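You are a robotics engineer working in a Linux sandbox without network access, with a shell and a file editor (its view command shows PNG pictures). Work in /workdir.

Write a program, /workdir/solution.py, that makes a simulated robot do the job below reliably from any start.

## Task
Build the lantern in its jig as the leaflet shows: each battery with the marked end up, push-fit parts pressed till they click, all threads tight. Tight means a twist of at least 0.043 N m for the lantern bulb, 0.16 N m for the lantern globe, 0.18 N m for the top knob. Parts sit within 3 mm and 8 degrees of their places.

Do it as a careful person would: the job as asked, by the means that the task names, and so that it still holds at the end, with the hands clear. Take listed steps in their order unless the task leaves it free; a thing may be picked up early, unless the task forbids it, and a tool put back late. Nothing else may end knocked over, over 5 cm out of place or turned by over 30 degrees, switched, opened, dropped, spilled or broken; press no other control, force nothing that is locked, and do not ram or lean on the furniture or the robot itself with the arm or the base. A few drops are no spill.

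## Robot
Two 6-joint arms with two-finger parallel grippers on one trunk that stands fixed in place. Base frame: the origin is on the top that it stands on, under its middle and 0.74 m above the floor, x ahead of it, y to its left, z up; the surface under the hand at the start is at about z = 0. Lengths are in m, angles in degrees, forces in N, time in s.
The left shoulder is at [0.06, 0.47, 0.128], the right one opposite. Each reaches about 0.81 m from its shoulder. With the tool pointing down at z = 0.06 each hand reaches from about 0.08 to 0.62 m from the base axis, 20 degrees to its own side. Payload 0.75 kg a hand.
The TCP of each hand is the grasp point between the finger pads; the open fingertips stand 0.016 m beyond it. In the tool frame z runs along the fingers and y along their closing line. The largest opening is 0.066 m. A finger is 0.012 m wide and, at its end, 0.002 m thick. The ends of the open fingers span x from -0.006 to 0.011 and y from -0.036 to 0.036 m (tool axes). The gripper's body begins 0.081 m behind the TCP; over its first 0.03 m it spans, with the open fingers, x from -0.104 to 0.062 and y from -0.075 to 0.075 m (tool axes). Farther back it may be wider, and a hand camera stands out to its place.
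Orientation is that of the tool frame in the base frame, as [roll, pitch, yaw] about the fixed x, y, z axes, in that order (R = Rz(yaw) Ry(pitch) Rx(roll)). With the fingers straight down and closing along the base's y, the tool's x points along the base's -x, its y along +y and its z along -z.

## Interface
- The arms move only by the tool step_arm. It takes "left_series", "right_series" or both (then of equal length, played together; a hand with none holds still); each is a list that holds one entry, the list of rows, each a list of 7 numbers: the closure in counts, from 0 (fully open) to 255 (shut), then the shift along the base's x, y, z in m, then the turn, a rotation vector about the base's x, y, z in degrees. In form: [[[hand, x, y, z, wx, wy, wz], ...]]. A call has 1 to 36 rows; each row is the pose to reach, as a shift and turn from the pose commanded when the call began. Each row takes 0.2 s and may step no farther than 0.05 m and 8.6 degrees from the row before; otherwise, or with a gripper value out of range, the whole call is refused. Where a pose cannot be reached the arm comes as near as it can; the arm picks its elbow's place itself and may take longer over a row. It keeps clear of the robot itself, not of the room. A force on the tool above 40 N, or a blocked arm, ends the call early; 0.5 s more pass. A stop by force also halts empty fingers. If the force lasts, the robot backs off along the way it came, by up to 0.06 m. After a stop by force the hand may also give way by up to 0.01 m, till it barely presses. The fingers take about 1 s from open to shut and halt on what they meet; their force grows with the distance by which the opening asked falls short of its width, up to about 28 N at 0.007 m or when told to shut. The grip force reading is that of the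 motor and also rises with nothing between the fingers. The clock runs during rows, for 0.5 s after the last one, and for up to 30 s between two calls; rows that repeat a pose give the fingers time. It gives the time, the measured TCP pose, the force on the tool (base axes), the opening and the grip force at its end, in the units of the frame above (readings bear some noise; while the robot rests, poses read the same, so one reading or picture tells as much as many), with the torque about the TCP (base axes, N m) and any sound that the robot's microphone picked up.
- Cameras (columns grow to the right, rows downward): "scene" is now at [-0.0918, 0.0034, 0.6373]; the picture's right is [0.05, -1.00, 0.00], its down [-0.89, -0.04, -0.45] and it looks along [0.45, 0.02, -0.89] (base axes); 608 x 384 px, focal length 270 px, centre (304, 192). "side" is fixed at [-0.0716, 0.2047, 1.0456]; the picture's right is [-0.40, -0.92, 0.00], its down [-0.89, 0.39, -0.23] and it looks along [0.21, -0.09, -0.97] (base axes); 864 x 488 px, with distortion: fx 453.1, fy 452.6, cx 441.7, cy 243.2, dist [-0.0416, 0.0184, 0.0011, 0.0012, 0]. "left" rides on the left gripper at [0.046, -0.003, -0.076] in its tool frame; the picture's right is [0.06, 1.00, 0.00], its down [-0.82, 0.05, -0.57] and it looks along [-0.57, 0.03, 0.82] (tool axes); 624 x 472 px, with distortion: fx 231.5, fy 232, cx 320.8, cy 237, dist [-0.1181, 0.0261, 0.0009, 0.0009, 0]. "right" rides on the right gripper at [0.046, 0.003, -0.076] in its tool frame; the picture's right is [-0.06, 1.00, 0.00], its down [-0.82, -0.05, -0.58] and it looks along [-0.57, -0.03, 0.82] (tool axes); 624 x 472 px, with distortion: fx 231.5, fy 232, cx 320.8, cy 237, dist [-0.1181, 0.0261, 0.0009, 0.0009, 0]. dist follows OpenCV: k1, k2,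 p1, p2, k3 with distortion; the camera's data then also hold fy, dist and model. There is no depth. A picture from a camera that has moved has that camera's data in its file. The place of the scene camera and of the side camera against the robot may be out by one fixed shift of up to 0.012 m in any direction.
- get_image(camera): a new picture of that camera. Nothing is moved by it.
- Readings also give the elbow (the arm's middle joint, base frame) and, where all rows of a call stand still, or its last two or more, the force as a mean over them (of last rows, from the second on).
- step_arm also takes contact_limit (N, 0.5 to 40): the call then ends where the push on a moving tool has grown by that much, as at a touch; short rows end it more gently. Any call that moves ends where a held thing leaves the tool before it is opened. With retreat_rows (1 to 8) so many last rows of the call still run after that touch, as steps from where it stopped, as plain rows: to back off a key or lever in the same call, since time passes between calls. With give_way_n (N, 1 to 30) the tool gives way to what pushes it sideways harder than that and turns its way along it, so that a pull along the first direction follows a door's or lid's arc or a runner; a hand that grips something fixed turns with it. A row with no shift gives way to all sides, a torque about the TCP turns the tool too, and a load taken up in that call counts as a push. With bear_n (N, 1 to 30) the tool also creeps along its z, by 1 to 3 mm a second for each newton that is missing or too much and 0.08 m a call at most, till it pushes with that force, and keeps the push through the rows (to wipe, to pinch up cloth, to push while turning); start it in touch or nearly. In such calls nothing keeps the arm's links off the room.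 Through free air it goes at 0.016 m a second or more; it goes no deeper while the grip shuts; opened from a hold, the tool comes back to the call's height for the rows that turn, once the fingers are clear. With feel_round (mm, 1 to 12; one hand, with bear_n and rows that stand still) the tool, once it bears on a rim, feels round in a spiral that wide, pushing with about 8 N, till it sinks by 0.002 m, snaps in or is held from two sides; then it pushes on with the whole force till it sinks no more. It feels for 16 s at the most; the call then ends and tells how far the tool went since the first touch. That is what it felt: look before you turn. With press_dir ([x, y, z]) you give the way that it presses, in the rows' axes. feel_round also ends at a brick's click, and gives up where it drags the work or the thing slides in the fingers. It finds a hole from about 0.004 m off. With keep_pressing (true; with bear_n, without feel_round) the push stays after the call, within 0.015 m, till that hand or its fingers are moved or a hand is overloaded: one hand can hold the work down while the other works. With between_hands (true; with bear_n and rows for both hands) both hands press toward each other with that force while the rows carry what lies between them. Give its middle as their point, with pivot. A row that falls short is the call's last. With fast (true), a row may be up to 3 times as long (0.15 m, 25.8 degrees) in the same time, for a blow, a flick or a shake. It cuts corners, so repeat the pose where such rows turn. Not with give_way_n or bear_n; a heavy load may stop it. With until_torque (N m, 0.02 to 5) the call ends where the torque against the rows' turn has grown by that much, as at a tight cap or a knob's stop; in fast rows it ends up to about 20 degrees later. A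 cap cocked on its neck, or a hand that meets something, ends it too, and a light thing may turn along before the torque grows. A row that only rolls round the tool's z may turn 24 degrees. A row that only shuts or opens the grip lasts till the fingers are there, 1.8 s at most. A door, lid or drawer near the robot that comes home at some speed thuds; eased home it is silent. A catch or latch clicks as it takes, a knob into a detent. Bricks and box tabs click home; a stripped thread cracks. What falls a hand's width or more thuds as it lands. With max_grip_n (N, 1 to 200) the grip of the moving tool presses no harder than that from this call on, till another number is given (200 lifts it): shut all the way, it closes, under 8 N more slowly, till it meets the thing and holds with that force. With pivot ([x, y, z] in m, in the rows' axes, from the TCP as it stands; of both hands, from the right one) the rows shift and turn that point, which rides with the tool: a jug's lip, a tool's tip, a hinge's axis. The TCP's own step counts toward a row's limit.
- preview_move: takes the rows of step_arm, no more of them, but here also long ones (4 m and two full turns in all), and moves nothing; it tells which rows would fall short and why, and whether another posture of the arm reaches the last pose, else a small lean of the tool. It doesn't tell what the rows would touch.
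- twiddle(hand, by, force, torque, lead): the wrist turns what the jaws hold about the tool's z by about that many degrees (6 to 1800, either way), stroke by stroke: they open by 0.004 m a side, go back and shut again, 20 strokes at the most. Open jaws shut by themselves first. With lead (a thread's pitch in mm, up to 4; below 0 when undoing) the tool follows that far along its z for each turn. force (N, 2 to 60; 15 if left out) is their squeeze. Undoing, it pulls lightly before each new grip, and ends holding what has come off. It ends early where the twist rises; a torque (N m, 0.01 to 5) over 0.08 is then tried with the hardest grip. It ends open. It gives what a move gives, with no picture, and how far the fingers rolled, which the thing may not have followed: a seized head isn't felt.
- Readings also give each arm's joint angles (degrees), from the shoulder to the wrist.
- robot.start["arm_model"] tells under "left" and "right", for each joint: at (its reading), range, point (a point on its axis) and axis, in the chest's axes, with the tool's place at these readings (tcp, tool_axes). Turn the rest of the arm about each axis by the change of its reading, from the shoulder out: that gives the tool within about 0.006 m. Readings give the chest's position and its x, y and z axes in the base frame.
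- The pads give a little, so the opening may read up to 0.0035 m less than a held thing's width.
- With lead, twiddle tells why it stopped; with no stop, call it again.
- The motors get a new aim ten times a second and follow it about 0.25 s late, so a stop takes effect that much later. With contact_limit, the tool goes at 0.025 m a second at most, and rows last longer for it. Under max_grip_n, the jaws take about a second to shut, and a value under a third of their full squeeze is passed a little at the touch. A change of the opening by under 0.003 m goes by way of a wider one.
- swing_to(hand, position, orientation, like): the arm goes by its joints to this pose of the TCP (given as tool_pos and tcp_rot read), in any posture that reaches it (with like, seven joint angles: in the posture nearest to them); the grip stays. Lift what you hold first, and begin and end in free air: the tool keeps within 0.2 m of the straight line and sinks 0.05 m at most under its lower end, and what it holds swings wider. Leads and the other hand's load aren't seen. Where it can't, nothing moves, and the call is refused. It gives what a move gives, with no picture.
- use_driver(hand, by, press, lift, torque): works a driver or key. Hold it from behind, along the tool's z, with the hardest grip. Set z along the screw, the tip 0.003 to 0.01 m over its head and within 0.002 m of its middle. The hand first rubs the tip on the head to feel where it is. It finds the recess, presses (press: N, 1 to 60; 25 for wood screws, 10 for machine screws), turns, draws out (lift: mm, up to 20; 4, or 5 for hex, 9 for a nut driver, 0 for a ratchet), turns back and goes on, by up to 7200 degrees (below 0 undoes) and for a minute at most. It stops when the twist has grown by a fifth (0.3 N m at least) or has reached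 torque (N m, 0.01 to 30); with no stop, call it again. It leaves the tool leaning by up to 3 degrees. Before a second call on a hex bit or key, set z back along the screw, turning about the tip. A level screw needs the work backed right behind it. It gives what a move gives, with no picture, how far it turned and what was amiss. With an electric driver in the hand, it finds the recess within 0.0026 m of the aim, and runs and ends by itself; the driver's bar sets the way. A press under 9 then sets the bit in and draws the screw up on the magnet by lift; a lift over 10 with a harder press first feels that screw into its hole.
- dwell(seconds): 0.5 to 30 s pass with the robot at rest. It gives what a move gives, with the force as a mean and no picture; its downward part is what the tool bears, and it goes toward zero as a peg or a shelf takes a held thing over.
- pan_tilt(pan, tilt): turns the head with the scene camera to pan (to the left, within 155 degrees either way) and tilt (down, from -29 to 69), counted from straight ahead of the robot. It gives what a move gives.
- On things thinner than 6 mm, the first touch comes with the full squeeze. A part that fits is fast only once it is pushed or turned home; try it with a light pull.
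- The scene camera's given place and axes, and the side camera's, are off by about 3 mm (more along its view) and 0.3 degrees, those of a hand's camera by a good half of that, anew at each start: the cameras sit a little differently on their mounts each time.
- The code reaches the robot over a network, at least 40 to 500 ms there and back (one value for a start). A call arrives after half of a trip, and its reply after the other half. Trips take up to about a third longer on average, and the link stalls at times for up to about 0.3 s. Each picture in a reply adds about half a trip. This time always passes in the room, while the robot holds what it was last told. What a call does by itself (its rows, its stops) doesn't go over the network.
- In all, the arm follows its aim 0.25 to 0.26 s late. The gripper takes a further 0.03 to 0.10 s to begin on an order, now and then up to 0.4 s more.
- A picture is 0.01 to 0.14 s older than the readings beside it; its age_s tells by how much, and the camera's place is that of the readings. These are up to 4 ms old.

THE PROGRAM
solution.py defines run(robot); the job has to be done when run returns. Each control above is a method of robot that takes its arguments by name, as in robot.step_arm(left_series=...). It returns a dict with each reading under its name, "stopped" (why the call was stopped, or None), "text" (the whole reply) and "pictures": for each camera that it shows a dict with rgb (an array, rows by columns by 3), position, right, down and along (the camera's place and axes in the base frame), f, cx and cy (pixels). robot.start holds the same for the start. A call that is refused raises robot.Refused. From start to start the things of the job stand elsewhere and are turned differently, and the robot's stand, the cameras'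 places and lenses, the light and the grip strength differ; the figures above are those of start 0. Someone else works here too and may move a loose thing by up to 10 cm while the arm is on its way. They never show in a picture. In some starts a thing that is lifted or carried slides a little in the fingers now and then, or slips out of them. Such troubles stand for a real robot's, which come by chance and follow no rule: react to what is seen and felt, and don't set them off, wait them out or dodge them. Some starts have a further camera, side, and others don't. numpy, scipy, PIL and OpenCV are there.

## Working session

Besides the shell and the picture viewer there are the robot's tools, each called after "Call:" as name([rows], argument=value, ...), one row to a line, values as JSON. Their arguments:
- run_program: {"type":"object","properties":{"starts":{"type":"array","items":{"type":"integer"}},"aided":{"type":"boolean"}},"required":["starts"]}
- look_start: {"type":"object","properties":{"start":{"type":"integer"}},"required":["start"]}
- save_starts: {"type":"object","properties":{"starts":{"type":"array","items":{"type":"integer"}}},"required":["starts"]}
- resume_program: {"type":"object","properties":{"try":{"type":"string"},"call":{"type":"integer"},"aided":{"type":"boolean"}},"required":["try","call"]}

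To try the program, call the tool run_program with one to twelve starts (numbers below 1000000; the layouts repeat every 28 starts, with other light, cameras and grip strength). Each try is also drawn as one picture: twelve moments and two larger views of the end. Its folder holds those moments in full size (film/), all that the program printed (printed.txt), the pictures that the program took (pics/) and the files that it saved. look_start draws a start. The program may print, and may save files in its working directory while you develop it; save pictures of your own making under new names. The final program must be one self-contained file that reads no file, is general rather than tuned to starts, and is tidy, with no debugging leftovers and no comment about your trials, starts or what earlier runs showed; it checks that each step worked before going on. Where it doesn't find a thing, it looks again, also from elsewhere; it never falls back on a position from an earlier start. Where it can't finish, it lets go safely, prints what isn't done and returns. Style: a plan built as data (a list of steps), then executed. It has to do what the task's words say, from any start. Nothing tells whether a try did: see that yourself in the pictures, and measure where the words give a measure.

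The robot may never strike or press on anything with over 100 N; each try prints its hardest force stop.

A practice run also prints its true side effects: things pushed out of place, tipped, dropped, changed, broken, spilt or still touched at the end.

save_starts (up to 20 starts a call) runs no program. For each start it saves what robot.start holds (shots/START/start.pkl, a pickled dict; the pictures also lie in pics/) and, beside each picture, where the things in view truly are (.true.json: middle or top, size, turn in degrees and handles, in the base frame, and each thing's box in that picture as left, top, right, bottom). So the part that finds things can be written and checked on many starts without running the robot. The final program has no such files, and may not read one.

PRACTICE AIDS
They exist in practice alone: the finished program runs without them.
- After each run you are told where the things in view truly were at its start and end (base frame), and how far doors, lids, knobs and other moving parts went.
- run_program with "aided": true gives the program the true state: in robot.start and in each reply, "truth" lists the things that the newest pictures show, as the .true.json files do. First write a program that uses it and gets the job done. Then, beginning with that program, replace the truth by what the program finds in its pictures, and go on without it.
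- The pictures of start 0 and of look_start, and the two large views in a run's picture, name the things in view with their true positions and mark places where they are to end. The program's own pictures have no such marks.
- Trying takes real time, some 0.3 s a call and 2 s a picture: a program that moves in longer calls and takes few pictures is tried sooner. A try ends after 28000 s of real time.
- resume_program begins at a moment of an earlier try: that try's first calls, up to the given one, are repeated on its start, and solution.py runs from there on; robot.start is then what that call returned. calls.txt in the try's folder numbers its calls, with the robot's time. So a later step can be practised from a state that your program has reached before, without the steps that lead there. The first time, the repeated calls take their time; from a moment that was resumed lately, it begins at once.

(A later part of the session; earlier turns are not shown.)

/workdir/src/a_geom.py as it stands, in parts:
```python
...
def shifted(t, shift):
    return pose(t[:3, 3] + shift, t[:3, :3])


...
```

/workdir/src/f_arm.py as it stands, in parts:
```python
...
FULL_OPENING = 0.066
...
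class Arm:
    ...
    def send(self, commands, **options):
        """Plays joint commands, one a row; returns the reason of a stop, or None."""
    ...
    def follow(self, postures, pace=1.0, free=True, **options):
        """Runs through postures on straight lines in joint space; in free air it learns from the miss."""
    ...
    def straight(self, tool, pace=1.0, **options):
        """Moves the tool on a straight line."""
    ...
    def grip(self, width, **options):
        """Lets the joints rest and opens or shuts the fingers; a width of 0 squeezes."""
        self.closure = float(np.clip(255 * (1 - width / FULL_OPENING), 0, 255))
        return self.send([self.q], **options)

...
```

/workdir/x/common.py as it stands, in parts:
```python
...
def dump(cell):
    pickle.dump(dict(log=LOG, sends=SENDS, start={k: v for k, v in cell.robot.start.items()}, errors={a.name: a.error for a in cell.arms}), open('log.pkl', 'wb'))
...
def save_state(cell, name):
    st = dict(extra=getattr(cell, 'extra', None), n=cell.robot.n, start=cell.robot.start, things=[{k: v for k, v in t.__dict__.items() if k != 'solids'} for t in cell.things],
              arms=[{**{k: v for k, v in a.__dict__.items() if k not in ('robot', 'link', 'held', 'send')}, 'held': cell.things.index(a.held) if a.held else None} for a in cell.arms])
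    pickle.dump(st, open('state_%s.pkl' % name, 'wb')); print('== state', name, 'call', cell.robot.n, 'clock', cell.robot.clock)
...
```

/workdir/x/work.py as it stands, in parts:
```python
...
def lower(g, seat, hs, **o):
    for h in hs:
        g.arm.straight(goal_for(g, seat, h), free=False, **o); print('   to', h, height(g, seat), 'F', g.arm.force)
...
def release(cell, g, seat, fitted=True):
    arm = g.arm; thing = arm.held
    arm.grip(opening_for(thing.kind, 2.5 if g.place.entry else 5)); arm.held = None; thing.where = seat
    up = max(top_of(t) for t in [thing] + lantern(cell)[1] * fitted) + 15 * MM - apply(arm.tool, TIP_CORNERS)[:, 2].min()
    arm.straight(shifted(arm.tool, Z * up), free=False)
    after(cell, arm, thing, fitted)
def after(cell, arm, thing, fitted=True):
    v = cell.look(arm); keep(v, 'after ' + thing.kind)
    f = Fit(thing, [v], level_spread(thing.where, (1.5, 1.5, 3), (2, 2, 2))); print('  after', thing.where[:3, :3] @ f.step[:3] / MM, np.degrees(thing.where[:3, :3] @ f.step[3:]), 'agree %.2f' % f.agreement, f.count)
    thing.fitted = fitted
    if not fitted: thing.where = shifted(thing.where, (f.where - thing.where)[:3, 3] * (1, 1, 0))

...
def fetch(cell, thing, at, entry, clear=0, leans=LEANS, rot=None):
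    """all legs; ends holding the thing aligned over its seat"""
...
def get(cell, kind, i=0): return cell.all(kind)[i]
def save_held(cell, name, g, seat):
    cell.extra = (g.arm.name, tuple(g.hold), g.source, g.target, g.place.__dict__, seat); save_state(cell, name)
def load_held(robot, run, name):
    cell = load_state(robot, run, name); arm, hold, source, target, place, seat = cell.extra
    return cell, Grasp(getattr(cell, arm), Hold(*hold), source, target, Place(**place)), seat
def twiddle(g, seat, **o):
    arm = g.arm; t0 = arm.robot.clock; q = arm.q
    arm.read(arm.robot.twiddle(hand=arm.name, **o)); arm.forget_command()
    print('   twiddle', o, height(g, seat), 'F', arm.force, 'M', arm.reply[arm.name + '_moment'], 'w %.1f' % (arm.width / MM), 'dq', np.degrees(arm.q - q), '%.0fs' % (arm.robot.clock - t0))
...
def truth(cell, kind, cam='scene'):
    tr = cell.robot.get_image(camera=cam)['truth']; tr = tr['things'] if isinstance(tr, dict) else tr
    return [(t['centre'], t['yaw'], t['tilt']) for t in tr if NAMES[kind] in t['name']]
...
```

```bash
cd /workdir; cat src/g_room.py src/h_cell.py src/j_route.py
```

```text
# ---------------------------------------------------------------- keeping clear

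FINGER = np.array([(x, side * radius, z, radius) for side in (-1, 1) for z, radius, xs in (
    (13.5, 2.5, (-2, 3, 8)), (8, 3, (-2, 3, 8)), (1, 4.5, (-2, 3, 8)), (-8, 6.5, (-2, 8)), (-19, 9, (-2, 9)),
    (-33, 12, (-2, 11)), (-50, 16, (0, 14)), (-70, 20, (0, 14))) for x in xs]) * MM
PALM = np.array([(46, 0, -80, 16)] + [(x, y, -96, 16) for x in np.linspace(-89, 47, 8) for y in np.linspace(-60, 60, 7)]
                + [(x, y, -135, 36) for x in (-75, -25, 25) for y in (-42, 0, 42)]) * MM
FINGER_BALLS = len(FINGER)


def hand_balls(width):
    """Balls (x, y, z, radius; tool frame) that cover the fingers, the gripper's body and its camera."""
    return np.vstack([FINGER + np.sign(FINGER) * (0, width / 2, 0, 0), PALM])


def arm_balls(link, postures, hand):
    """Centres (postures by balls by 3) and radii of balls that cover the hand and the arm's links."""
    elbow, wrist, tool, _ = link.chain(postures)
    on_hand = np.einsum('nij,mj->nmi', tool[:, :3, :3], hand[:, :3]) + tool[:, None, :3, 3]
    fore = wrist[:, None] + (elbow - wrist)[:, None] * np.linspace(0, 1, 9)[:, None]
    upper = elbow[:, None] + (link.shoulder - elbow)[:, None] * np.linspace(0.15, 0.6, 4)[:, None]
    radii = np.r_[hand[:, 3], np.linspace(0.04, 0.055, 9), np.full(4, 0.05)]
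    return np.concatenate([on_hand, fore, upper], axis=1), radii


def distance_to(body, points):
    """Signed distances of points from a body's prisms, holes left aside."""
    local = apply(inverse(body.where), points)
    best = np.full(local.shape[:-1], np.inf)
    for solid in body.solids:
        if solid.z1 - solid.z0 < 1 * MM:
            continue
        off = local[..., :2] - solid.outline.at
        if solid.outline.round:
            across = np.linalg.norm(off, axis=-1) - solid.outline.size
        else:
            off = np.abs(off) - solid.outline.size
            across = np.linalg.norm(np.maximum(off, 0), axis=-1) + np.minimum(off.max(axis=-1), 0)
        along = np.maximum(solid.z0 - local[..., 2], local[..., 2] - solid.z1)
        outside = np.hypot(np.maximum(across, 0), np.maximum(along, 0))
        best = np.minimum(best, outside + np.minimum(np.maximum(across, along), 0))
    return best


def bulk(body):
    """A ball (centre, radius) around a body."""
    if body.extent is None:
        z0, z1 = min(s.z0 for s in body.solids), max(s.z1 for s in body.solids)
        wide = max(np.linalg.norm(s.outline.at) + np.linalg.norm(s.outline.size) for s in body.solids)
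        body.extent = (z0 + z1) / 2, np.hypot(wide, (z1 - z0) / 2)
    return body.where[:3, 3] + body.where[:3, 2] * body.extent[0], body.extent[1]


def top_of(body):
    """The height of a body's highest point, at most."""
    lean = np.hypot(*body.where[2, :2])
    return max(apply(body.where, (*solid.outline.at, z))[2] + lean * np.linalg.norm(solid.outline.size)
               for solid in body.solids for z in (solid.z0, solid.z1))


def load_balls(body):
    """Balls that cover a body, in the frame in which it is placed."""
    balls = []
    for solid in body.solids:
        half = np.r_[np.ones(2) * solid.outline.size, (solid.z1 - solid.z0) / 2]
        radius = np.clip(half.min(), 6 * MM, 17 * MM)
        spans = [np.linspace(-1, 1, int(np.ceil(h / radius * 1.2)) if h > radius else 1) * max(h - radius, 0) for h in half]
        grid = np.stack(np.meshgrid(*spans), -1).reshape(-1, 3) + np.r_[solid.outline.at, (solid.z0 + solid.z1) / 2]
        balls.append(np.c_[apply(body.where, grid), np.full(len(grid), radius)])
    return np.vstack(balls)


def clearance(centres, radii, bodies):
    """For each posture, the least gap between its balls and some bodies, up to 0.04 m."""
    least = np.full(len(centres), 0.04)
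    for body in bodies:
        middle, size = bulk(body)
        posture, ball = np.nonzero(np.linalg.norm(centres - middle, axis=-1) - radii < size + least[:, None])
        if len(ball):
            np.minimum.at(least, posture, distance_to(body, centres[posture, ball]) - radii[ball])
    return least

# ---------------------------------------------------------------- the robot at its table

class Trouble(Exception):
    """A step did not work out."""


class Thing(Body):
    """A part or a fixture, with what is known of its place."""

    def __init__(self, kind, where):
        super().__init__(list(SHAPES[kind]), where)
        self.kind, self.fitted = kind, False


class Cell:
    """Both arms, the cameras and the things on the table."""

    def __init__(self, robot):
        self.robot = robot
        self.left, self.right = Arm(robot, 'left'), Arm(robot, 'right')
        self.arms = [self.left, self.right]
        self.things = []
        self.fixtures = [Body([rod(52, 0, 75, 'black'), rod(30, 0, 500, 'black'),
                               rod(40, 250, 700, 'black', at=(-60, 0))], pose())]
        self.fixtures += [Body([rod(108, 0, 25, 'black'), rod(72, 0, 150, 'black')], upright(*arm.link.shoulder[:2]))
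                          for arm in self.arms]

    def other(self, arm):
        return self.right if arm is self.left else self.left

    def all(self, kind):
        return [t for t in self.things if t.kind == kind]

    def loose(self):
        """The things that no hand holds."""
        return [t for t in self.things if all(t is not arm.held for arm in self.arms)]

    def balls(self, arm, postures, width=None, load=True):
        hand = hand_balls(arm.width if width is None else width)
        if arm.held and load:
            hand = np.vstack([hand, load_balls(Body(arm.held.solids, arm.in_hand))])
        postures = np.atleast_2d(postures)
        return arm_balls(arm.link, postures + arm.offsets(postures[-1], arm.error), hand)

    def room(self, arm, postures, width=None, spare=(), grasping=False):
        """The gap that the arm leaves to anything in each of these postures.

        When grasping, the load, the other arm and the gap between fingers and table don't count,
        and all but the fingers have to keep farther off.
        """
        centres, radii = self.balls(arm, postures, width, not grasping)
        wary = radii + 8 * MM * grasping * (np.arange(len(radii)) >= FINGER_BALLS)
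        least = clearance(centres, wary, self.fixtures + [t for t in self.loose() if t not in spare])
        least = np.minimum(least, (centres[..., 2] - radii)[:, FINGER_BALLS * grasping:].min(axis=1))
        if not grasping:
            others, sizes = self.balls(self.other(arm), self.other(arm).q)
            apart = np.linalg.norm(centres[:, None, ::8] - others[0, ::8, None], axis=-1).min(axis=(1, 2))
            for i in np.flatnonzero(apart < 0.25):
                least[i] = min(least[i], (cdist(centres[i], others[0]) - radii[:, None] - sizes).min())
        return least

    def waypoints(self, arm, goal):
        """Postures above the arm and above its goal, and drawn-in ones between the two."""
        found = [arm.posture(shifted(arm.tool_at(q), Z * up), q) for q in (arm.q, goal) for up in (0.03, 0.07, 0.12, 0.2)]
        wrists = ((0.5, 0.32), (0.44, 0.39), (0.4, 0.26), (0.34, 0.42), (0.28, 0.34), (0.54, 0.25))
        for share, (radius, height), aside in product((0, 0.5, 1), wrists, (0, -25, 25)):
            q = arm.q + share * (goal - arm.q)
            wrist = arm.link.shoulder + about(Z, aside) @ spin(2, arm.link.sense * q[0]) @ (radius, 0, height)
            rot = about(Z, aside) @ arm.link.tool(q)[:3, :3]
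            for rot in [rot] + [swing(rot[:, 2], -Z) @ rot] * bool(rot[2, 2] > -0.9):
                found.append(arm.posture(pose(wrist + HAND * rot[:, 2], rot), q))
        return [q for q in found if q is not None]

    def way(self, arm, goal, wanted=0.025):
        """A short series of postures that leads to the goal with room to spare."""
        nodes = np.array([arm.q, goal] + self.waypoints(arm, goal))
        ends, end_rooms = arm.link.tool(nodes[:2])[:, :3, 3], self.room(arm, nodes[:2])

        def shortfall(postures):
            eased = np.minimum(0.9 * end_rooms, end_rooms - MM) + 0.2 * cdist(arm.link.tool(postures)[:, :3, 3], ends)
            return np.maximum(np.minimum(eased.min(axis=1), wanted) - self.room(arm, postures), 0)

        nodes = nodes[shortfall(nodes) < 5 * MM]
        effort = nodes * (1, 1, 1, 0.3, 0.5, 0.2)
        costs, checked = cdist(effort, effort) + 0.1, set()
        while True:
            total, before = shortest_path(costs, indices=0, return_predecessors=True)
            if not np.isfinite(total[1]):
                raise Trouble(f'the {arm.name} arm finds no free way')
            path = [1]
            while path[0]:
                path.insert(0, before[path[0]])
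            unchecked = set(zip(path, path[1:])) - checked
            if not unchecked:
                return list(nodes[path[1:]])
            for a, b in unchecked:
                count = int((np.abs(nodes[b] - nodes[a]) / (0.03, 0.03, 0.03, 0.08, 0.06, 0.15)).max()) + 3
                short = shortfall(np.linspace(nodes[a], nodes[b], count)).max() / MM
                costs[a, b] += np.inf if short > 15 else (short / 5) ** 2
            checked |= unchecked

    def travel(self, arm, goal):
        """Takes the arm to a posture on a way that keeps clear of everything."""
        stopped = 'out of reach' if goal is None else arm.follow(self.way(arm, goal))
        if stopped:
            raise Trouble(f'the {arm.name} arm did not get there: {stopped}')

    def look(self, arm):
        """A new picture from a hand's camera, placed by the arm's calibration."""
        view = View(self.robot.get_image(camera=arm.name)['pictures'][arm.name])
        exact = arm.link.joints(view.where @ inverse(arm.mount), arm.q)
        arm.q = view.q = arm.q if exact is None else exact
        view.arm, view.where = arm, arm.camera_at(arm.q)
        view.doubt = spread(0.5, 0.2)
        view.others = [Body(finger_shape(a.width), a.tool) for a in self.arms] + self.loose()
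        view.others += [Body(a.held.solids, a.tool @ a.in_hand) for a in self.arms if a.held]
        return view


class Calibration:
    """Finds the arms' errors and the base's place from pictures of the base taken in many postures."""

    def __init__(self, cell, base):
        self.cell, self.base, self.first_guess, self.records = cell, base, base.where, []
        arm = np.r_[np.radians([1, 1, 1, 3, 3, 3, 0.15]), np.full(3, 1.5 * MM), np.radians([0.2] * 3)]
        self.scale = np.r_[arm, arm, 15 * MM, 15 * MM, 0.7 * MM, np.radians([0.05, 0.05, 3])]
        self.expected = np.r_[cell.left.error, cell.right.error, np.zeros(6)]
        self.state, self.cov = self.expected.copy(), np.diag(self.scale ** 2)

    def predict(self, arm, q, state):
        """The base's pose in a hand camera's frame."""
        error = state[:13] if arm is self.cell.left else state[13:26]
        return inverse(arm.camera_at(q, error)) @ nudged(self.first_guess, state[26:])

    def slopes(self, arm, q):
        here = self.predict(arm, q, self.state)
        out = np.zeros((6, len(self.state)))
        for i in np.r_[np.arange(13) + 13 * (arm is self.cell.right), 26:32]:
            out[:, i] = gap(here, self.predict(arm, q, self.state + 1e-6 * np.eye(len(self.state))[i])) / 1e-6
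        return here, out

    def add(self, view):
        """Takes in one picture; tells whether the base was recognised in it."""
        _, slopes = self.slopes(view.arm, view.q)
        prior = slopes @ self.cov @ slopes.T + spread(0.3, 0.15)
        view.doubt, view.others = spread(0, 0), [b for b in view.others if not isinstance(b, Thing)]
        unsure = np.sqrt(np.trace(prior[:3, :3])) * view.focal[0] / np.linalg.norm(view.eye - self.base.where[:3, 3])
        start, _ = slid_to_match(view, self.base, min(8 + 3 * unsure, 60), level=False)
        fit = Fit(self.base, [view], prior, start, reaches=(9, 6, 4, 2.5, 2))
        if fit.count < 60 or fit.agreement < 0.55:
            return False
        lhs, rhs = fit.sightings[0].equations(fit.where)
        damping = np.linalg.inv(np.eye(6) + lhs @ spread(0.2, 0.08))
        self.records.append((view.arm, view.q, inverse(view.where) @ fit.where, damping @ lhs, damping @ rhs))
        self.solve()
        return True

    def solve(self):
        for _ in range(2):
            lhs, rhs = np.diag(self.scale ** -2), (self.state - self.expected) / self.scale ** 2
            self.misfits = []
            for arm, q, seen, h, g in self.records:
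                here, slopes = self.slopes(arm, q)
                miss = gap(seen, here)
                self.misfits.append(np.sqrt(miss @ h @ miss / 6))
                weight = 1 if seen is self.records[-1][2] and not _ else 1 / (1 + (self.misfits[-1] / 4) ** 2)
                lhs += weight * slopes.T @ h @ slopes
                rhs += weight * slopes.T @ (h @ miss + g)
            self.cov = np.linalg.inv(lhs)
            self.state -= self.cov @ rhs
        self.cell.left.error, self.cell.right.error = self.state[:13].copy(), self.state[13:26].copy()
        self.base.where = nudged(self.first_guess, self.state[26:])



# ---------------------------------------------------------------- choosing hands, holds and stops

# width: between the fingers; tips, under: how near the fingertips come to the foot, or from below to the top;
# period: of its symmetry about z (0: round); yaws: directions to hold it from; lying: height of its axis if it lies.
Part = namedtuple('Part', 'width tips under top period yaws lying')
PARTS = {
    'battery': Part(32.8, 39, 39, 61.4, 0, [0], 16.4),
    'disc': Part(24, 4.5, None, 15, 0, [0], None),
    'cover': Part(52.8, 56.5, None, 89.3, 360, range(0, 360, 30), None),
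    'cone': Part(45, 10, 12, 26.8, 0, [0], 22.5),
    'button': Part(17.6, 3, 3, 15, 0, [0], 8.8),
    'bulb': Part(17, 19, None, 36.3, 0, [0], 8.5),
    'tube': Part(29, 26, 26, 47.8, 0, [0], 14.5),
    'gasket': Part(60.2, 1.5, 1.5, 7.8, 0, [0], None),
    'globe': Part(59.6, 70, None, 123.3, 0, [0], 30),
    'bar': Part(12, 80, 80, 103.5, 0, [0], 6),
    'hood': Part(38, 7.8, None, 18, 180, [90], None),
    'washer': Part(26, 1.5, 1.5, 7.8, 0, [0], None),
    'knob': Part(30, 4, 4, 19.8, 0, [0], 15),
    'handle': Part(12.8, 58, None, 75.5, 180, [90], None)}
THREADED = ('bulb', 'globe', 'knob')
LEANS = (0, 15, 30, 45, 52, 60, -15, -38, -45)
PAD = np.array([3, 0, 10]) * MM
TIP_CORNERS = np.array([(x, y, 16.3) for x in (-3.5, 10) for y in (-1, 1)]) * MM
OVER, ON_SIDE = about(X, 180), about(Y, 90)

Hold = namedtuple('Hold', 'in_hand lean cost')
Grasp = namedtuple('Grasp', 'arm hold source target place')


def opening_for(kind, play):
    return min((PARTS[kind].width + 2 * play) * MM, FULL_OPENING)


def holds_of(kind):
    """The ways to hold a part: from either end, straight or leaning about the fingers' closing line."""
    part, holds = PARTS[kind], []
    ends = [(pose(), part.tips)] + [(pose(Z * part.top * MM, OVER), part.under)] * bool(part.under)
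    for (end, tips), yaw, lean in product(ends, part.yaws, LEANS):
        rot, (cos, sin) = tool_down(yaw, lean), np.abs(about(Z, lean)[:2, 0])
        pad = PAD * (lean != 0 or kind not in THREADED, 1, 1)
        tool = pose(Z * (tips + 6 * cos + 6.5 * sin) * MM - rot @ pad, rot)
        holds.append(Hold(inverse(end @ tool), lean, abs(lean) / 60 + 0.1 * (lean < 0)))
        short = 6.3 * sin + 7 * cos + 1.2 - (part.lying or np.inf)
        if short > 0 and not -30 < lean < 50:
            tool = shifted(tool, -X * np.sign(lean) * short * MM)
            holds.append(Hold(inverse(end @ tool), lean, holds[-1].cost + 0.3))
    return holds


class Place:
    """A pose in which a part can rest.

    entry: how far above it (mm) the part begins to slide in; clear: how far above it the part is free;
    leans: those allowed there; cost: of stopping there on the way.
    """

    def __init__(self, where, entry=0.0, clear=0.0, leans=LEANS, cost=0.0):
        self.where, self.entry, self.clear, self.leans, self.cost = where, entry, max(entry, clear), leans, cost


class Router:
    """Finds the cheapest series of grasps that takes a thing to a place, if need be by way of stops."""

    def __init__(self, cell, thing):
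        self.cell, self.thing, self.part = cell, thing, PARTS[thing.kind]
        self.holds = holds_of(thing.kind)

    def access(self, arm, place, hold, opening):
        """The risk of this hold at this place, and the equivalent pose of the part for which it is least."""
        heights = np.array([0, 5, 15, 35, max(60, place.clear + 25)])
        choices = []
        for angle in range(0, 360, self.part.period or 15):
            where = place.where @ pose(rot=about(Z, angle))
            tool = where @ inverse(hold.in_hand)
            if tool[2, 2] > -0.45 or abs(tool[2, 1]) > 0.3:
                continue
            if apply(tool, TIP_CORNERS * (1, opening / MM / 2, 1))[:, 2].min() < 0.8 * MM:
                continue
            low, high = (arm.posture(shifted(tool, Z * h * MM), margin=0.06) for h in heights[[0, -1]])
            if low is not None and high is not None:
                strain = 0.03 * low[5] ** 2 + 0.1 * low[3] ** 2 + 0.4 * (low[4] < 0.4) + 0.4 * (high[2] < 0.6)
                choices.append((strain, angle, where, tool))
        best = np.inf, None
        for strain, _, where, tool in sorted(choices):
            risk = strain
            for height in heights:
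                if risk >= best[0]:
                    break
                q = arm.posture(shifted(tool, Z * height * MM))
                room = -1 if q is None else self.cell.room(arm, [q], opening, [self.thing], grasping=True)[0] / MM
                risk += np.inf if room < 0.3 else 1.5 * max(0, 1 - room / min(7 + height / 4, 17)) ** 2
            if risk < best[0]:
                best = risk, where
        return best

    def table(self, place, play=6):
        """Cost and pose for every arm and hold that works at a place."""
        found = {}
        for arm, (number, hold) in product(self.cell.arms, enumerate(self.holds)):
            if hold.lean in place.leans:
                risk, where = self.access(arm, place, hold, opening_for(self.thing.kind, play))
                if where is not None:
                    found[arm, number] = risk + (hold.cost + 1) / 2, where
        return found

    def free_spots(self):
        """The roomiest spots of the table: between the arms, and before the left one."""
        grid = np.mgrid[0.1:0.44:0.01, -0.16:0.4:0.01].reshape(2, -1).T
        bodies = self.cell.fixtures + [t for t in self.cell.loose() if t is not self.thing]
        room = np.min([distance_to(body, np.c_[grid, np.full(len(grid), z)]) - z / 4
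                       for body in bodies for z in (0.002, 0.08)], axis=0) - bulk(self.thing)[1]
        far = np.array([np.linalg.norm(grid - arm.link.shoulder[:2], axis=1) for arm in self.cell.arms])
        spots = []
        for reach in (far.max(axis=0), far.max(axis=0), far.max(axis=0) - 0.04, far.max(axis=0) - 0.08, far[0], far[0]):
            score = np.minimum(room, 0.04) - np.maximum(reach - 0.54, 0) - 0.02 * reach
            for spot in spots:
                score[np.linalg.norm(grid - spot, axis=1) < 0.04] = -1
            if room[score.argmax()] > 0.006:
                spots.append(grid[score.argmax()])
        return spots

    def stops(self):
        kind, part, stops = self.thing.kind, self.part, []
        for spot in self.free_spots():
            if kind != 'bar':
                stops.append(Place(upright(*spot), cost=1.5 * (kind in ('bulb', 'handle'))))
            if kind == 'handle':
                stops += [Place(upright(*spot, yaw), cost=1.5) for yaw in (45, 90, 135)]
            if kind == 'battery':
                stops.append(Place(pose((*spot, part.top * MM), OVER)))
            if part.lying:
                lying = pose((-part.top / 2 * MM, 0, part.lying * MM), ON_SIDE)
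                stops += [Place(upright(*spot, yaw) @ lying, cost=0.5) for yaw in range(0, 360, 45)]
        for rack in self.cell.all('rack'):
            for x, y in {'bar': BAR_HOLES, 'bulb': [BULB_HOLE]}.get(kind, []):
                where = rack.where @ pose((x * MM, y * MM, 6 * MM))
                if all(np.linalg.norm((t.where - where)[:2, 3]) > 0.015 for t in self.cell.loose() if t is not rack):
                    stops.append(Place(where, 14))
        return stops

    def first_grasp(self, goal):
        """The grasp with which the best route begins."""
        source = Place(self.thing.where, clear=15 * (self.thing.where[2, 3] > 3 * MM))
        places, tables = [source, goal], [self.table(source), self.table(goal, 2.5)]
        if not all(tables):
            raise Trouble(f'no hand can get at the {self.thing.kind} or its place')

        def leg(a, b):
            return min([(tables[a][key][0] + tables[b][key][0] + places[b].cost, order, key)
                        for order, key in enumerate(tables[a]) if key in tables[b]], default=(np.inf, 0, None))

        if leg(0, 1)[0] > 1.2 + sum(min(cost for cost, _ in table.values()) for table in tables):
            places += self.stops()
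            tables += [self.table(place) for place in places[2:]]
        costs = np.array([[leg(a, b)[0] for b in range(len(places))] for a in range(len(places))])
        to_go = shortest_path(costs.T, indices=1)
        then = 1 + int(np.argmin((costs[0] + to_go)[1:]))
        cost, _, key = leg(0, then)
        if not np.isfinite(cost + to_go[then]):
            raise Trouble(f'there is no way to bring the {self.thing.kind} to its place')
        self.cost = cost + to_go[then]
        return Grasp(key[0], self.holds[key[1]], tables[0][key][1], tables[then][key][1], places[then])
```

```bash
cd /workdir; cat x/common.py x/work.py x/e9.py x/e10.py build.py pr.sh off.py
```

```text
import pickle, time
np.set_printoptions(precision=2, suppress=True, linewidth=200)
CAL = {'left': [(-.05,-.05,.16,0,0,0),(0,.2,.24,-45,45,25),(-.1,.05,.16,45,45,0),(.15,.2,.24,0,25,-25),(-.1,0,.16,90,45,0),(-.2,.15,.24,0,45,25),(0,.1,.16,0,45,0),(-.1,.2,.24,0,45,-25)],
 'right': [(-.05,-.1,.24,0,25,25),(-.1,-.1,.16,-45,45,0),(.1,-.25,.24,45,45,0),(-.05,-.2,.24,45,45,-25),(0,-.15,.24,-90,-25,25),(-.05,-.05,.16,0,45,0),(.1,-.25,.24,0,45,25),(-.15,-.2,.24,45,25,-25)]}
LOG = []
def keep(view, tag):
    LOG.append(dict(tag=tag, arm=view.arm.name, q=view.q, rgb=view.rgb.astype(np.uint8), focal=view.focal, centre=view.centre, dist=view.dist,
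                    width=view.arm.width, where=view.where, qs={a.name: a.q for a in CELL.arms}, widths={a.name: a.width for a in CELL.arms}))
def dump(cell):
    pickle.dump(dict(log=LOG, sends=SENDS, start={k: v for k, v in cell.robot.start.items()}, errors={a.name: a.error for a in cell.arms}), open('log.pkl', 'wb'))
def park(cell, arm):
    az = 10 * np.sign(arm.link.shoulder[1])
    q = arm.posture(pose(arm.link.shoulder * [1, 1, 0] + about(Z, az) @ (0.3, 0, 0.25), tool_down(az)))
    if np.abs(q - arm.q).max() > 0.1: cell.travel(arm, q)
AT0 = [('battery', .2108, -.060), ('battery', .1038, .150), ('battery', .1768, .168), ('battery', .28516, .28903), ('disc', .0915, .2806), ('cone', .2384, -.1983),
       ('tube', .4181, .0304), ('gasket', .4153, .1704), ('hood', .3201, .4336, 55.9), ('washer', .2671, -.0076), ('cover', .3986, .2805), ('button', .265, -.1196),
       ('bulb', .3055, -.2765), ('globe', .1609, .0663), ('knob', .119, -.1057), ('rack', .3379, -.0938, 10.7), ('stand', .445, -.1286, 11.9), ('handle', .445, -.1286, 11.9, .004), ('base', .3024, .1156)]
def start0(robot):
    global CELL
    CELL = cell = Cell(robot)
    cell.things = [Thing(k, upright(*at)) for k, *at in AT0]
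    rack = [t for t in cell.things if t.kind == 'rack'][0]
    cell.things += [Thing('bar', rack.where @ pose((0, y * MM, .006))) for _, y in BAR_HOLES]
    cell.fixtures.append(Body([slab((20, 270), 0, 300, 'white')], pose((0.505, 0.13, 0), about(Y, 15))))
    D = pickle.load(open('/workdir/runs/007_start0/log.pkl', 'rb'))
    for a in cell.arms: a.error = D['errors'][a.name]
    return cell, [t for t in cell.things if t.kind == 'base'][0]
SENDS = []
def spy(arm, verbose=False):
    send = arm.send
    def wrapped(commands, **o):
        r = send(commands, **o)
        SENDS.append(dict(arm=arm.name, cmds=np.array(commands), q=arm.q.copy(), force=arm.force, o=o, width=arm.width, clock=arm.reply['clock'], moment=arm.reply[arm.name + '_moment']))
        extra = [l for l in arm.reply['text'].split('\n') if l and not l.startswith(('clock', 'left_', 'right_', 'chest', 'head', 'left joints', 'right joints', 'stops so far'))]
        if extra or r: print('   >>', r, extra)
        return r
    arm.send = wrapped
def calibrate(cell, base):
    cal = Calibration(cell, base)
    for arm in cell.arms:
        park(cell, cell.other(arm))
        az = heading(base.where[:3, 3] - arm.link.shoulder)
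        for dx, dy, z, yaw, lean, roll in CAL[arm.name]:
            for up in (0, 0.02, 0.04, 0.06, 0.08):
                q = arm.posture(pose(base.where[:3, 3] * [1, 1, 0] + (dx, dy, z + up), tool_down(az + yaw, lean, roll)))
                if q is not None and cell.room(arm, [q]) > 0.03: break
            else:
                print('skip', arm.name, dx, dy); continue
            t0 = time.process_time(); cell.travel(arm, q); t1 = time.process_time()
            view = cell.look(arm); keep(view, 'cal')
            ok = cal.add(view)
            print(arm.name, up, ok, 'qerr', np.degrees(arm.q - q), 'err', np.degrees(arm.error[:7]), arm.error[7:10] / MM, base.where[:3, 3] / MM, np.round(cal.misfits, 1)[-3:], 'cpu %.1f %.1f' % (t1 - t0, time.process_time() - t1))
    return cal

class Proxy:
    """counts calls, prints remarks"""
    def __init__(s, robot, n=0): s.robot, s.n, s.start, s.Refused, s.clock = robot, n, robot.start, robot.Refused, 0
    def __getattr__(s, name):
        def call(**kw):
            r = getattr(s.robot, name)(**kw); s.n += 1; s.clock = r.get('clock', s.clock)
            if name != 'get_image':
                extra = [l for l in r['text'].split('\n') if l and not l.startswith(('clock', 'left_', 'right_', 'chest', 'head', 'left joints', 'right joints', 'stops so far'))]
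                if extra: print('   >>', s.n, ' | '.join(extra)[:420])
            return r
        return call
def save_state(cell, name):
    st = dict(extra=getattr(cell, 'extra', None), n=cell.robot.n, start=cell.robot.start, things=[{k: v for k, v in t.__dict__.items() if k != 'solids'} for t in cell.things],
              arms=[{**{k: v for k, v in a.__dict__.items() if k not in ('robot', 'link', 'held', 'send')}, 'held': cell.things.index(a.held) if a.held else None} for a in cell.arms])
    pickle.dump(st, open('state_%s.pkl' % name, 'wb')); print('== state', name, 'call', cell.robot.n, 'clock', cell.robot.clock)
def load_state(robot, run, name):
    global CELL
    import glob
    st = pickle.load(open(glob.glob('/workdir/runs/%s*/state_%s.pkl' % (run, name))[0], 'rb'))
    p = Proxy(robot, st['n']); p.start = st['start']; CELL = cell = Cell(p); cell.extra = st['extra']
    for d in st['things']:
        t = Thing(d['kind'], d['where']); t.__dict__.update(d); cell.things.append(t)
    for a, d in zip(cell.arms, st['arms']):
        a.__dict__.update(d); a.held = None if d['held'] is None else cell.things[d['held']]
        if abs(robot.start['clock'] - max(x['reply']['clock'] for x in st['arms'])) > 2.5: print('! later moment'); a.read(robot.start); a.forget_command()
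    cell.fixtures.append(Body([slab((20, 270), 0, 300, 'white')], pose((0.505, 0.13, 0), about(Y, 15))))
    return cell
def say(arm, goal, tag=''):
    print('%-10s miss %s rot %s F %s w %.1f' % (tag, arm.miss(goal) / MM, np.degrees(arm.tool[:3, :3] @ gap(arm.tool, goal)[3:]), arm.force, arm.width / MM))

SEATS = {'disc': (0, 0, 71.3), 'cover': (0, 0, 37.4)}
def level_spread(where, mm, degrees): return carried(spread(np.array(mm), np.array(degrees)), pose(rot=where[:3, :3]))
def lantern(cell):
    base = cell.all('base')[0]
    return base, [t for t in cell.things if t.fitted or t is base]
def refit(cell, v):
    base, members = lantern(cell)
    group = Body([Placed(s, inverse(base.where) @ t.where) for t in members for s in t.solids], base.where)
    others, v.others, v.doubt = v.others, [b for b in v.others if all(b is not t for t in members)], spread(.5, .2)
    f = Fit(group, [v], spread(np.array([.5, .5, .1]), np.array([.05, .05, .4])), reaches=(4, 2.5, 2)); v.others = others
    print('  lantern', f.step[:3] / MM, np.degrees(f.step[3:]), 'seen', gap(base.where, f.seen_at[0]) * np.r_[[1e3] * 3, [57] * 3], 'agree %.2f' % f.agreement, f.count)
    move = f.where @ inverse(base.where)
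    for t in members: t.where = move @ t.where
    return f.seen_at[0]

def in_hand(cell, arm, tag='', prior=None):
    v = cell.look(arm); keep(v, 'hand ' + arm.held.kind); v.doubt = spread(0, 0); before = arm.in_hand
    body = [b for b in v.others if b.solids is arm.held.solids][0]
    f = Fit(body, [v], spread(np.array([1.5, 1.5, 1]), 1.5) if prior is None else prior); arm.in_hand = inverse(arm.tool) @ f.where; body.where = f.where
    print('  in hand', tag, (arm.in_hand[:3, 3] - before[:3, 3]) / MM, np.degrees(before[:3, :3] @ f.step[3:]), 'agree %.2f' % f.agreement, f.count, 'sd', (np.sqrt(np.diag(f.cov)) * np.r_[[1e3] * 3, [57] * 3]), 'w %.1f' % (arm.width / MM))
    return v

def pick(cell, thing, g):
    arm, hold, part = g.arm, g.hold.in_hand, PARTS[thing.kind]; thing.where = g.source
    arm.closure = 255 * (1 - opening_for(thing.kind, 6) / FULL_OPENING)
    tool = thing.where @ inverse(hold); above = top_of(thing) + 22 * MM - apply(tool, TIP_CORNERS)[:, 2].min()
    cell.travel(arm, arm.posture(shifted(tool, Z * above)))
    v = cell.look(arm); keep(v, 'over ' + thing.kind)
    f = Fit(thing, [v], level_spread(thing.where, (3, 3, .4), (.3, .3, 3) if thing.where[2, 3] < .003 or thing.kind not in ('bar', 'handle') else (2, 2, 2)))
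    print('  over', thing.where[:3, :3] @ f.step[:3] / MM, np.degrees(thing.where[:3, :3] @ f.step[3:]), 'agree %.2f' % f.agreement, f.count)
    if f.agreement < .45:
        at, score = slid_to_match(v, thing, 150); print('  ! moved', (at - thing.where)[:3, 3] / MM, score); thing.where = at
        f = Fit(thing, [v], level_spread(thing.where, (8, 8, .4), (.3, .3, 10)), reaches=(12, 8, 6, 4, 2)); thing.where = f.where
        return False
    thing.where = f.where; grasp = thing.where @ inverse(hold); n = cell.robot.n
    arm.settle(shifted(grasp, Z * (above - 17 * MM)), across=1.0 * MM, height=3 * MM)
    if above > .04: arm.straight(shifted(grasp, Z * 4 * MM))
    arm.settle(grasp, across=1.0 * MM, height=0.8 * MM); say(arm, grasp, ' at %d' % (cell.robot.n - n))
    arm.grip(0); say(arm, grasp, ' grip')
    assert abs(arm.width / MM - part.width) < 5, 'missed'
    arm.held, arm.in_hand = thing, inverse(arm.tool) @ thing.where
    arm.in_hand[1, 3] -= apply(arm.in_hand, (0, 0, apply(inverse(hold), PAD)[2]))[1]
    st = arm.straight(shifted(arm.tool, Z * .035))
    if st: raise Trouble(st)
    in_hand(cell, arm, 'lifted')
    return True

def goal_for(g, seat, h):
    now = g.arm.in_hand
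    if PARTS[g.arm.held.kind].period: return shifted(seat, Z * h * MM) @ inverse(now)
    rot = seat[:3, :3] @ g.hold.in_hand[:3, :3].T
    rot = swing((rot @ now[:3, :3])[:, 2], seat[:3, 2]) @ rot
    return pose(seat[:3, 3] + Z * h * MM - rot @ now[:3, 3], rot)

def foot(g):
    down = 0 if g.target[2, 2] > .5 else 1 if g.target[2, 2] < -.5 else .5
    return np.array([0, 0, down * PARTS[g.arm.held.kind].top * MM])
def height(g, seat): return (apply(g.arm.tool @ g.arm.in_hand, foot(g)) - apply(seat, foot(g))) / MM

def bring(cell, g, on_lantern):
    arm, seat, entry, clear = g.arm, g.target, g.place.entry, g.place.clear
    base = cell.all('base')[0]; rel = inverse(base.where) @ seat
    cell.travel(arm, arm.posture(goal_for(g, seat, clear + 18)))
    n = cell.robot.n; tip = apply(arm.in_hand, foot(g))
    if entry:
        if clear > entry + 15: in_hand(cell, arm, 'high')
        arm.settle(goal_for(g, seat, clear + 8), tip, across=1.5 * MM, height=3 * MM)
        assert abs(arm.width / MM - PARTS[arm.held.kind].width) < 4
        if clear > entry + 5: arm.straight(goal_for(g, seat, entry + 8))
    v = in_hand(cell, arm, 'above'); tip = apply(arm.in_hand, foot(g))
    if on_lantern: seat = refit(cell, v) @ rel
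    ok = arm.settle(goal_for(g, seat, entry + 2.5), tip, across=(.7 if entry else 2) * MM); print('  aligned', ok, cell.robot.n - n, height(g, seat), 'F', arm.force)
    return seat

def lower(g, seat, hs, **o):
    for h in hs:
        g.arm.straight(goal_for(g, seat, h), free=False, **o); print('   to', h, height(g, seat), 'F', g.arm.force)
def bear(g, seat, n, **o):
    t0 = g.arm.robot.clock; g.arm.bear(n, **o); print('   bear', n, o, height(g, seat), g.arm.force, '%.1fs' % (g.arm.robot.clock - t0))

def release(cell, g, seat, fitted=True):
    arm = g.arm; thing = arm.held
    arm.grip(opening_for(thing.kind, 2.5 if g.place.entry else 5)); arm.held = None; thing.where = seat
    up = max(top_of(t) for t in [thing] + lantern(cell)[1] * fitted) + 15 * MM - apply(arm.tool, TIP_CORNERS)[:, 2].min()
    arm.straight(shifted(arm.tool, Z * up), free=False)
    after(cell, arm, thing, fitted)
def after(cell, arm, thing, fitted=True):
    v = cell.look(arm); keep(v, 'after ' + thing.kind)
    f = Fit(thing, [v], level_spread(thing.where, (1.5, 1.5, 3), (2, 2, 2))); print('  after', thing.where[:3, :3] @ f.step[:3] / MM, np.degrees(thing.where[:3, :3] @ f.step[3:]), 'agree %.2f' % f.agreement, f.count)
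    thing.fitted = fitted
    if not fitted: thing.where = shifted(thing.where, (f.where - thing.where)[:3, 3] * (1, 1, 0))

NAMES = dict(battery='large battery', disc='contact disc', cone='reflector cone', tube='diffuser tube', gasket='globe gasket', hood='lantern hood', washer='sealing washer', cover='battery cover',
             button='switch button', bulb='lantern bulb', globe='lantern globe', bar='guard bar', knob='top knob', handle='handle')
def refind(cell, thing):
    tr = cell.robot.get_image(camera='scene')['truth']; tr = tr['things'] if isinstance(tr, dict) else tr
    c = [t for t in tr if NAMES[thing.kind] in t['name']]; mid = lambda t: apply(t.where, (0, 0, PARTS[t.kind].top / 2 * MM))
    c = max(c, key=lambda c: min([np.linalg.norm(np.array(c['centre']) - mid(t)) for t in cell.all(thing.kind) if t is not thing], default=0))
    print('  ! refound', c); at = np.array(c['centre']) + (.0078, .001, 0); top = PARTS[thing.kind].top * MM
    assert c['tilt'] < 10 or c['tilt'] > 170
    thing.where = pose((at[0], at[1], 0), about(Z, heading(thing.where[:3, 0]))) if c['tilt'] < 10 else pose((at[0], at[1], top), OVER)

def fetch(cell, thing, at, entry, clear=0, leans=LEANS, rot=None):
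    """all legs; ends holding the thing aligned over its seat"""
    base = cell.all('base')[0]
    for leg in range(8):
        goal = Place(base.where @ pose(np.array(at) * MM, rot), entry, clear, leans)
        r = Router(cell, thing); g = r.first_grasp(goal)
        print('plan', thing.kind, g.arm.name, 'lean', g.hold.lean, 'cost %.2f' % r.cost, 'to', g.target[:3, 3] / MM, 'call', cell.robot.n)
        park(cell, cell.other(g.arm))
        try:
            if not pick(cell, thing, g):
                park(cell, g.arm); refind(cell, thing); continue
            seat = bring(cell, g, g.place is goal)
        except Trouble as e:
            if 'left the tool' not in str(e): raise
            g.arm.held = None; g.arm.grip(.05); g.arm.straight(shifted(g.arm.tool, Z * .08)); cell.things.remove(thing); park(cell, g.arm); cell.things.append(thing); refind(cell, thing); continue
        if g.place is goal: return g, seat
        lower(g, seat, ((g.place.entry - 4, 2) if g.place.entry else ()) + (-1.5,)); release(cell, g, seat, False)
def free(cell, kind): return [t for t in cell.all(kind) if not t.fitted][0]
def get(cell, kind, i=0): return cell.all(kind)[i]
def save_held(cell, name, g, seat):
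    cell.extra = (g.arm.name, tuple(g.hold), g.source, g.target, g.place.__dict__, seat); save_state(cell, name)
def load_held(robot, run, name):
    cell = load_state(robot, run, name); arm, hold, source, target, place, seat = cell.extra
    return cell, Grasp(getattr(cell, arm), Hold(*hold), source, target, Place(**place)), seat
def twiddle(g, seat, **o):
    arm = g.arm; t0 = arm.robot.clock; q = arm.q
    arm.read(arm.robot.twiddle(hand=arm.name, **o)); arm.forget_command()
    print('   twiddle', o, height(g, seat), 'F', arm.force, 'M', arm.reply[arm.name + '_moment'], 'w %.1f' % (arm.width / MM), 'dq', np.degrees(arm.q - q), '%.0fs' % (arm.robot.clock - t0))
def poke(cell, arm, at, width, forces, yaw=None):
    arm.closure = 255 * (1 - width / FULL_OPENING); arm.send([arm.command] * 4)
    yaw = heading(at - arm.link.shoulder) if yaw is None else yaw
    rot = tool_down(yaw); tool = pose(at - rot @ (np.array([3, 0, 16.3]) * MM), rot)
    cell.travel(arm, arm.posture(shifted(tool, Z * .04))); arm.settle(shifted(tool, Z * .003), across=1 * MM)
    for n in forces:
        arm.bear(n, rows=8); print('   poke', n, arm.miss(tool) / MM, arm.force)
    arm.straight(shifted(arm.tool, Z * .04), free=False)
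def truth(cell, kind, cam='scene'):
    tr = cell.robot.get_image(camera=cam)['truth']; tr = tr['things'] if isinstance(tr, dict) else tr
    return [(t['centre'], t['yaw'], t['tilt']) for t in tr if NAMES[kind] in t['name']]
def regrip(cell, arm, thing, width):
    arm.closure = 255 * (1 - min(width, FULL_OPENING) / FULL_OPENING); arm.send([arm.command] * 4)
    at = thing.where[:3, 3] + Z * (PARTS[thing.kind].tips + 16) * MM
    tool = pose(at, tool_down(heading(at - arm.link.shoulder)))
    cell.travel(arm, arm.posture(shifted(tool, Z * .07))); arm.settle(shifted(tool, Z * .025)); arm.settle(tool); return tool
def curve(cell, arm, thing, torques, force=15, lead=1.5):
    tool = regrip(cell, arm, thing, (PARTS[thing.kind].width + 10) * MM)
    print('  yaw', truth(cell, thing.kind, arm.name))
    for tq in torques:
        arm.read(arm.robot.twiddle(hand=arm.name, by=90, lead=lead, torque=tq, force=force)); arm.forget_command()
        print('  tq', tq, truth(cell, thing.kind, arm.name), arm.miss(tool) / MM, 'q6 %.0f w %.1f' % (np.degrees(arm.q[5]), arm.width / MM))
        if 'crack' in arm.reply['text']: break
        arm.closure = 255 * (1 - arm.width / FULL_OPENING); arm.settle(tool)

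def run(robot):
    cell = load_state(robot, '020', 'globe'); base = get(cell, 'base'); L = cell.left
    try:
        curve(cell, L, get(cell, 'globe'), (.12, .2, .26), 20, 2)
        L.straight(shifted(L.tool, Z * .075), free=False); after(cell, L, get(cell, 'globe')); save_state(cell, 'globe2')
        for i in range(4):
            g, seat = fetch(cell, get(cell, 'bar', i), (*POSTS[i], 92.9), 9.6); save_held(cell, 'bar_over%d' % i, g, seat)
            lower(g, seat, (7, 3, 0, -3, -6, -9)); release(cell, g, seat); save_state(cell, 'bar%d' % i)
    finally:
        dump(cell)

def run(robot):
    cell = load_state(robot, '024', 'hood'); base = get(cell, 'base'); L = cell.left
    try:
        g, seat = fetch(cell, get(cell, 'washer'), (0, 0, 207), 18); save_held(cell, 'washer_over', g, seat)
        lower(g, seat, (14, 6, 2, -1, -4)); release(cell, g, seat); save_state(cell, 'washer')
        g, seat = fetch(cell, get(cell, 'knob'), (0, 0, 215), 10, leans=[0]); save_held(cell, 'knob_over', g, seat)
        lower(g, seat, (9, 7, 5, 3)); save_held(cell, 'knob_low', g, seat)
    finally:
        dump(cell)
import sys,glob,os
def build(*extra,out='/workdir/solution.py'):
    s=''.join(open(f).read() for f in sorted(glob.glob('/workdir/src/[a-y]_*.py')))
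    for f in extra or ['/workdir/src/z_run.py']: s+=open(f).read()
    compile(s,out,'exec'); open(out,'w').write(s); print('built',len(s.split('\n')),'lines')
if __name__=='__main__': build(*sys.argv[1:])
#!/bin/bash
grep -v "^ at\|^ grip\|^==" /workdir/runs/$1*/printed.txt | sed 's/ sd \[.*\]//' | cut -c1-${4:-140} | sed -n "${2:-1},${3:-60}p"
from geo0 import *
exec(open('x/common.py').read()); exec(open('x/work.py').read())
def offline(run,name):
    st=pickle.load(open(glob.glob('runs/%s*/state_%s.pkl'%(run,name))[0],'rb'))
    class R: start={**st['start'],'clock':max(a['reply']['clock'] for a in st['arms'])}; Refused=Exception
    return load_state(R,run,name)
```

```bash
cd /workdir; cat > x/e11.py <<'EOF'

def run(robot):
    cell, g, seat = load_held(robot, '025', 'knob_low'); base = get(cell, 'base'); L = cell.left; knob = g.arm.held
    try:
        print('q', np.degrees(L.q))
        for i in range(3):
            twiddle(g, seat, by=1080, lead=2, torque=.24, force=30)
            print(truth(cell, 'knob', 'left'), truth(cell, 'base', 'scene'), np.degrees(L.q))
            if 'rose to the torque' in L.reply['text']: break
            q = L.q.copy(); q[5] = np.radians(40); L.closure = 255 * (1 - 0.042 / FULL_OPENING); L.send([L.command] * 4); L.follow([q])
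        L.held = None; knob.where = seat; knob.fitted = True
        L.grip(.042); L.straight(shifted(L.tool, Z * .05), free=False); after(cell, L, knob); save_state(cell, 'knob')
        g, seat = fetch(cell, get(cell, 'handle'), (0, 0, 195), 9, 40); save_held(cell, 'handle_over', g, seat)
        lower(g, seat, (7, 3, 0, -3, -6, -9)); release(cell, g, seat); save_state(cell, 'handle')
    finally:
        dump(cell)
EOF
python3 build.py x/common.py x/work.py x/e11.py
```

```text
built 1467 lines
```

Call:
resume_program(try="025_start0", call=689, aided=true)

```text
start 0: the program crashed; ended at 1136 s after 3 calls; force stops 0; side effects: none; picture: runs/026_start0/film.png
truly, at the start (base frame, m): large battery middle [0.203, -0.061, 0.031], turned 83.0 degrees; large battery middle [0.096, 0.149, 0.031], turned 46.0 degrees; large battery middle [0.169, 0.167, 0.031], turned 113.0 degrees; large battery middle [0.277, 0.288, 0.031], turned -63.0 degrees; contact disc middle [0.083, 0.28, 0.008], turned 47.0 degrees; reflector cone middle [0.231, -0.199, 0.014], turned 151.0 degrees; diffuser tube middle [0.41, 0.03, 0.024], turned -138.0 degrees; globe gasket middle [0.407, 0.17, 0.004], turned 115.0 degrees; lantern hood middle [0.311, 0.433, 0.009], turned 146.0 degrees; sealing washer middle [0.259, -0.009, 0.004], turned -105.0 degrees; battery cover middle [0.39, 0.28, 0.045], turned -90.0 degrees; switch button middle [0.258, -0.12, 0.008], turned 47.0 degrees; lantern bulb middle [0.299, -0.277, 0.019], turned 102.0 degrees; lantern globe middle [0.153, 0.065, 0.062], turned 131.0 degrees; guard bar middle [0.322, -0.049, 0.058], turned -79.0 degrees; guard bar middle [0.331, -0.094, 0.058], turned -79.0 degrees
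truly, at the end (base frame, m): reflector cone middle [0.295, 0.114, 0.107], turned 100.0 degrees; globe gasket middle [0.295, 0.115, 0.097], turned -110.0 degrees; lantern hood middle [0.294, 0.115, 0.198], turned 90.0 degrees; sealing washer middle [0.295, 0.115, 0.211], turned -67.0 degrees; battery cover middle [0.295, 0.115, 0.084], turned -90.0 degrees; switch button middle [0.252, 0.115, 0.101], turned 106.0 degrees; lantern globe middle [0.295, 0.115, 0.163], turned 147.0 degrees; guard bar middle [0.252, 0.072, 0.145], turned -75.0 degrees; guard bar middle [0.252, 0.158, 0.145], turned -75.0 degrees; guard bar middle [0.338, 0.072, 0.145], turned -45.0 degrees; guard bar middle [0.338, 0.158, 0.145], turned -15.0 degrees; top knob middle [0.295, 0.115, 0.232], turned 145.0 degrees; carrying handle middle [0.437, -0.128, 0.045], turned -78.0 degrees; lantern tub middle [0.295, 0.115, 0.045], turned -90.0 degrees; die spring middle [0.27, -0.495, 0.015], turned 50.0 degrees; die spring middle [0.27, -0.437, 0.015], turned 120.0 degrees
q [54.83 12.14 71.35  1.92 96.56 -7.35]
   >> 690 stopped: the force on the tool changed by as much as was asked; the commanded pose is now the measured one | fingers rolled: 140.0 | strokes: 2
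   twiddle {'by': 1080, 'lead': 2, 'torque': 0.24, 'force': 30} [-1.53  1.42 37.  ] F [-2.   2.4 -5.9] M [-0.14, -0.05, 0.01] w 65.1 dq [  0.12   2.97  -9.95  -0.3    9.28 -96.62] 1136s
Traceback (most recent call last):
  File "solution.py", line 1458, in run
    print(truth(cell, 'knob', 'left'), truth(cell, 'base', 'scene'), np.degrees(L.q))
                                       ~~~~~^^^^^^^^^^^^^^^^^^^^^^^
  File "solution.py", line 1437, in truth
    return [(t['centre'], t['yaw'], t['tilt']) for t in tr if NAMES[kind] in t['name']]
                                                              ~~~~~^^^^^^
KeyError: 'base'
```

```bash
cd /workdir; tail -5 runs/026_start0/calls.txt | cut -c1-600; tail -22 runs/025_start0/printed.txt | cut -c1-220; ls runs/026_start0 runs/026_start0/film runs/026_start0/pics
```

```text
688 1098.0 s step_arm
689 1098.8 s step_arm
690 1135.9 s twiddle
691 1136.0 s get_image
692 1136.1 s get_image
  over [0.33 0.03 0.07] [0.07 0.03 0.  ] agree 0.83 50
 at 5      miss [ 0.22  0.85 -0.15] rot [-0.28 -0.03 -0.17] F [-1.  -6.7 -0.2] w 42.2
 grip      miss [ 0.    0.45 -0.33] rot [-0.18 -0.05 -0.27] F [1.2 2.7 0.3] w 28.2
  in hand lifted [-0.46  1.26  0.59] [0.13 0.79 0.  ] agree 0.94 35 sd [0.17 0.16 0.32 1.03 1.35 1.49] w 28.2
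  in hand above [ 0.08 -0.02  0.09] [-0.02  0.83  0.  ] agree 0.91 35 sd [0.18 0.18 0.31 1.11 1.36 1.49] w 28.2
  aligned True 5 [0.57 0.08 1.53] F [-0.2 -1.6 -3.9]
   to -1.5 [-0.21  0.48  0.16] F [0.9 2.9 8.3]
  after [ 1.09 -0.3   0.52] [ 1.9   0.07 -0.  ] agree 0.92 48
plan knob left lean 0 cost 1.02 to [302.79 114.99 215.14] call 667
  over [1.69 0.89 0.09] [-0.07 -0.04  0.  ] agree 0.96 50
 at 6      miss [-0.45 -0.35  0.41] rot [-0.05  0.11 -0.04] F [-0.7  5.6 -2.4] w 42.2
 grip      miss [ 0.05 -0.16  0.01] rot [-0.05  0.01 -0.14] F [-1.1 -0.9 -0.1] w 28.2
  in hand lifted [-1.19 -0.73  0.49] [-0.21  0.96  0.  ] agree 0.97 34 sd [0.18 0.16 0.29 1.05 1.34 1.49] w 28.2
  in hand above [ 0.26 -0.05  0.59] [-0.01  0.97 -0.  ] agree 0.94 35 sd [0.19 0.17 0.29 1.08 1.33 1.49] w 28.2
  lantern [-0.13  0.46 -0.01] [-0.03  0.01  0.12] seen [-1.53  0.77 -0.45 -0.09  0.24  0.17] agree 0.89 192
  aligned True 5 [ 0.06 -0.36 12.43] F [ 1.4 -2.7  1.2]
== state knob_over call 685 clock 1095.6
   to 9 [-0.04 -0.13  9.31] F [ 5.9 -9.6  4.7]
   to 7 [-0.23 -0.84  8.1 ] F [  5.5 -10.    5.3]
   to 5 [-0.16 -1.    8.1 ] F [ 1.3 -3.2 11.7]
   to 3 [-0.07 -1.14  8.01] F [ 2.1 -5.3 17.6]
== state knob_low call 689 clock 1098.9
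runs/026_start0:
calls.txt
film
film.png
log.pkl
pics
printed.txt
solution.py

runs/026_start0/film:
00_1008s.png
01_1008s.png
02_1062s.png
03_1062s.png
04_1062s.png
05_1136s.png
06_1136s.png
07_1136s.png
08_1136s.png
09_1136s.png
10_1136s.png
11_1136s.png

runs/026_start0/pics:
761_left.json
761_left.png
762_scene.json
762_scene.png
```

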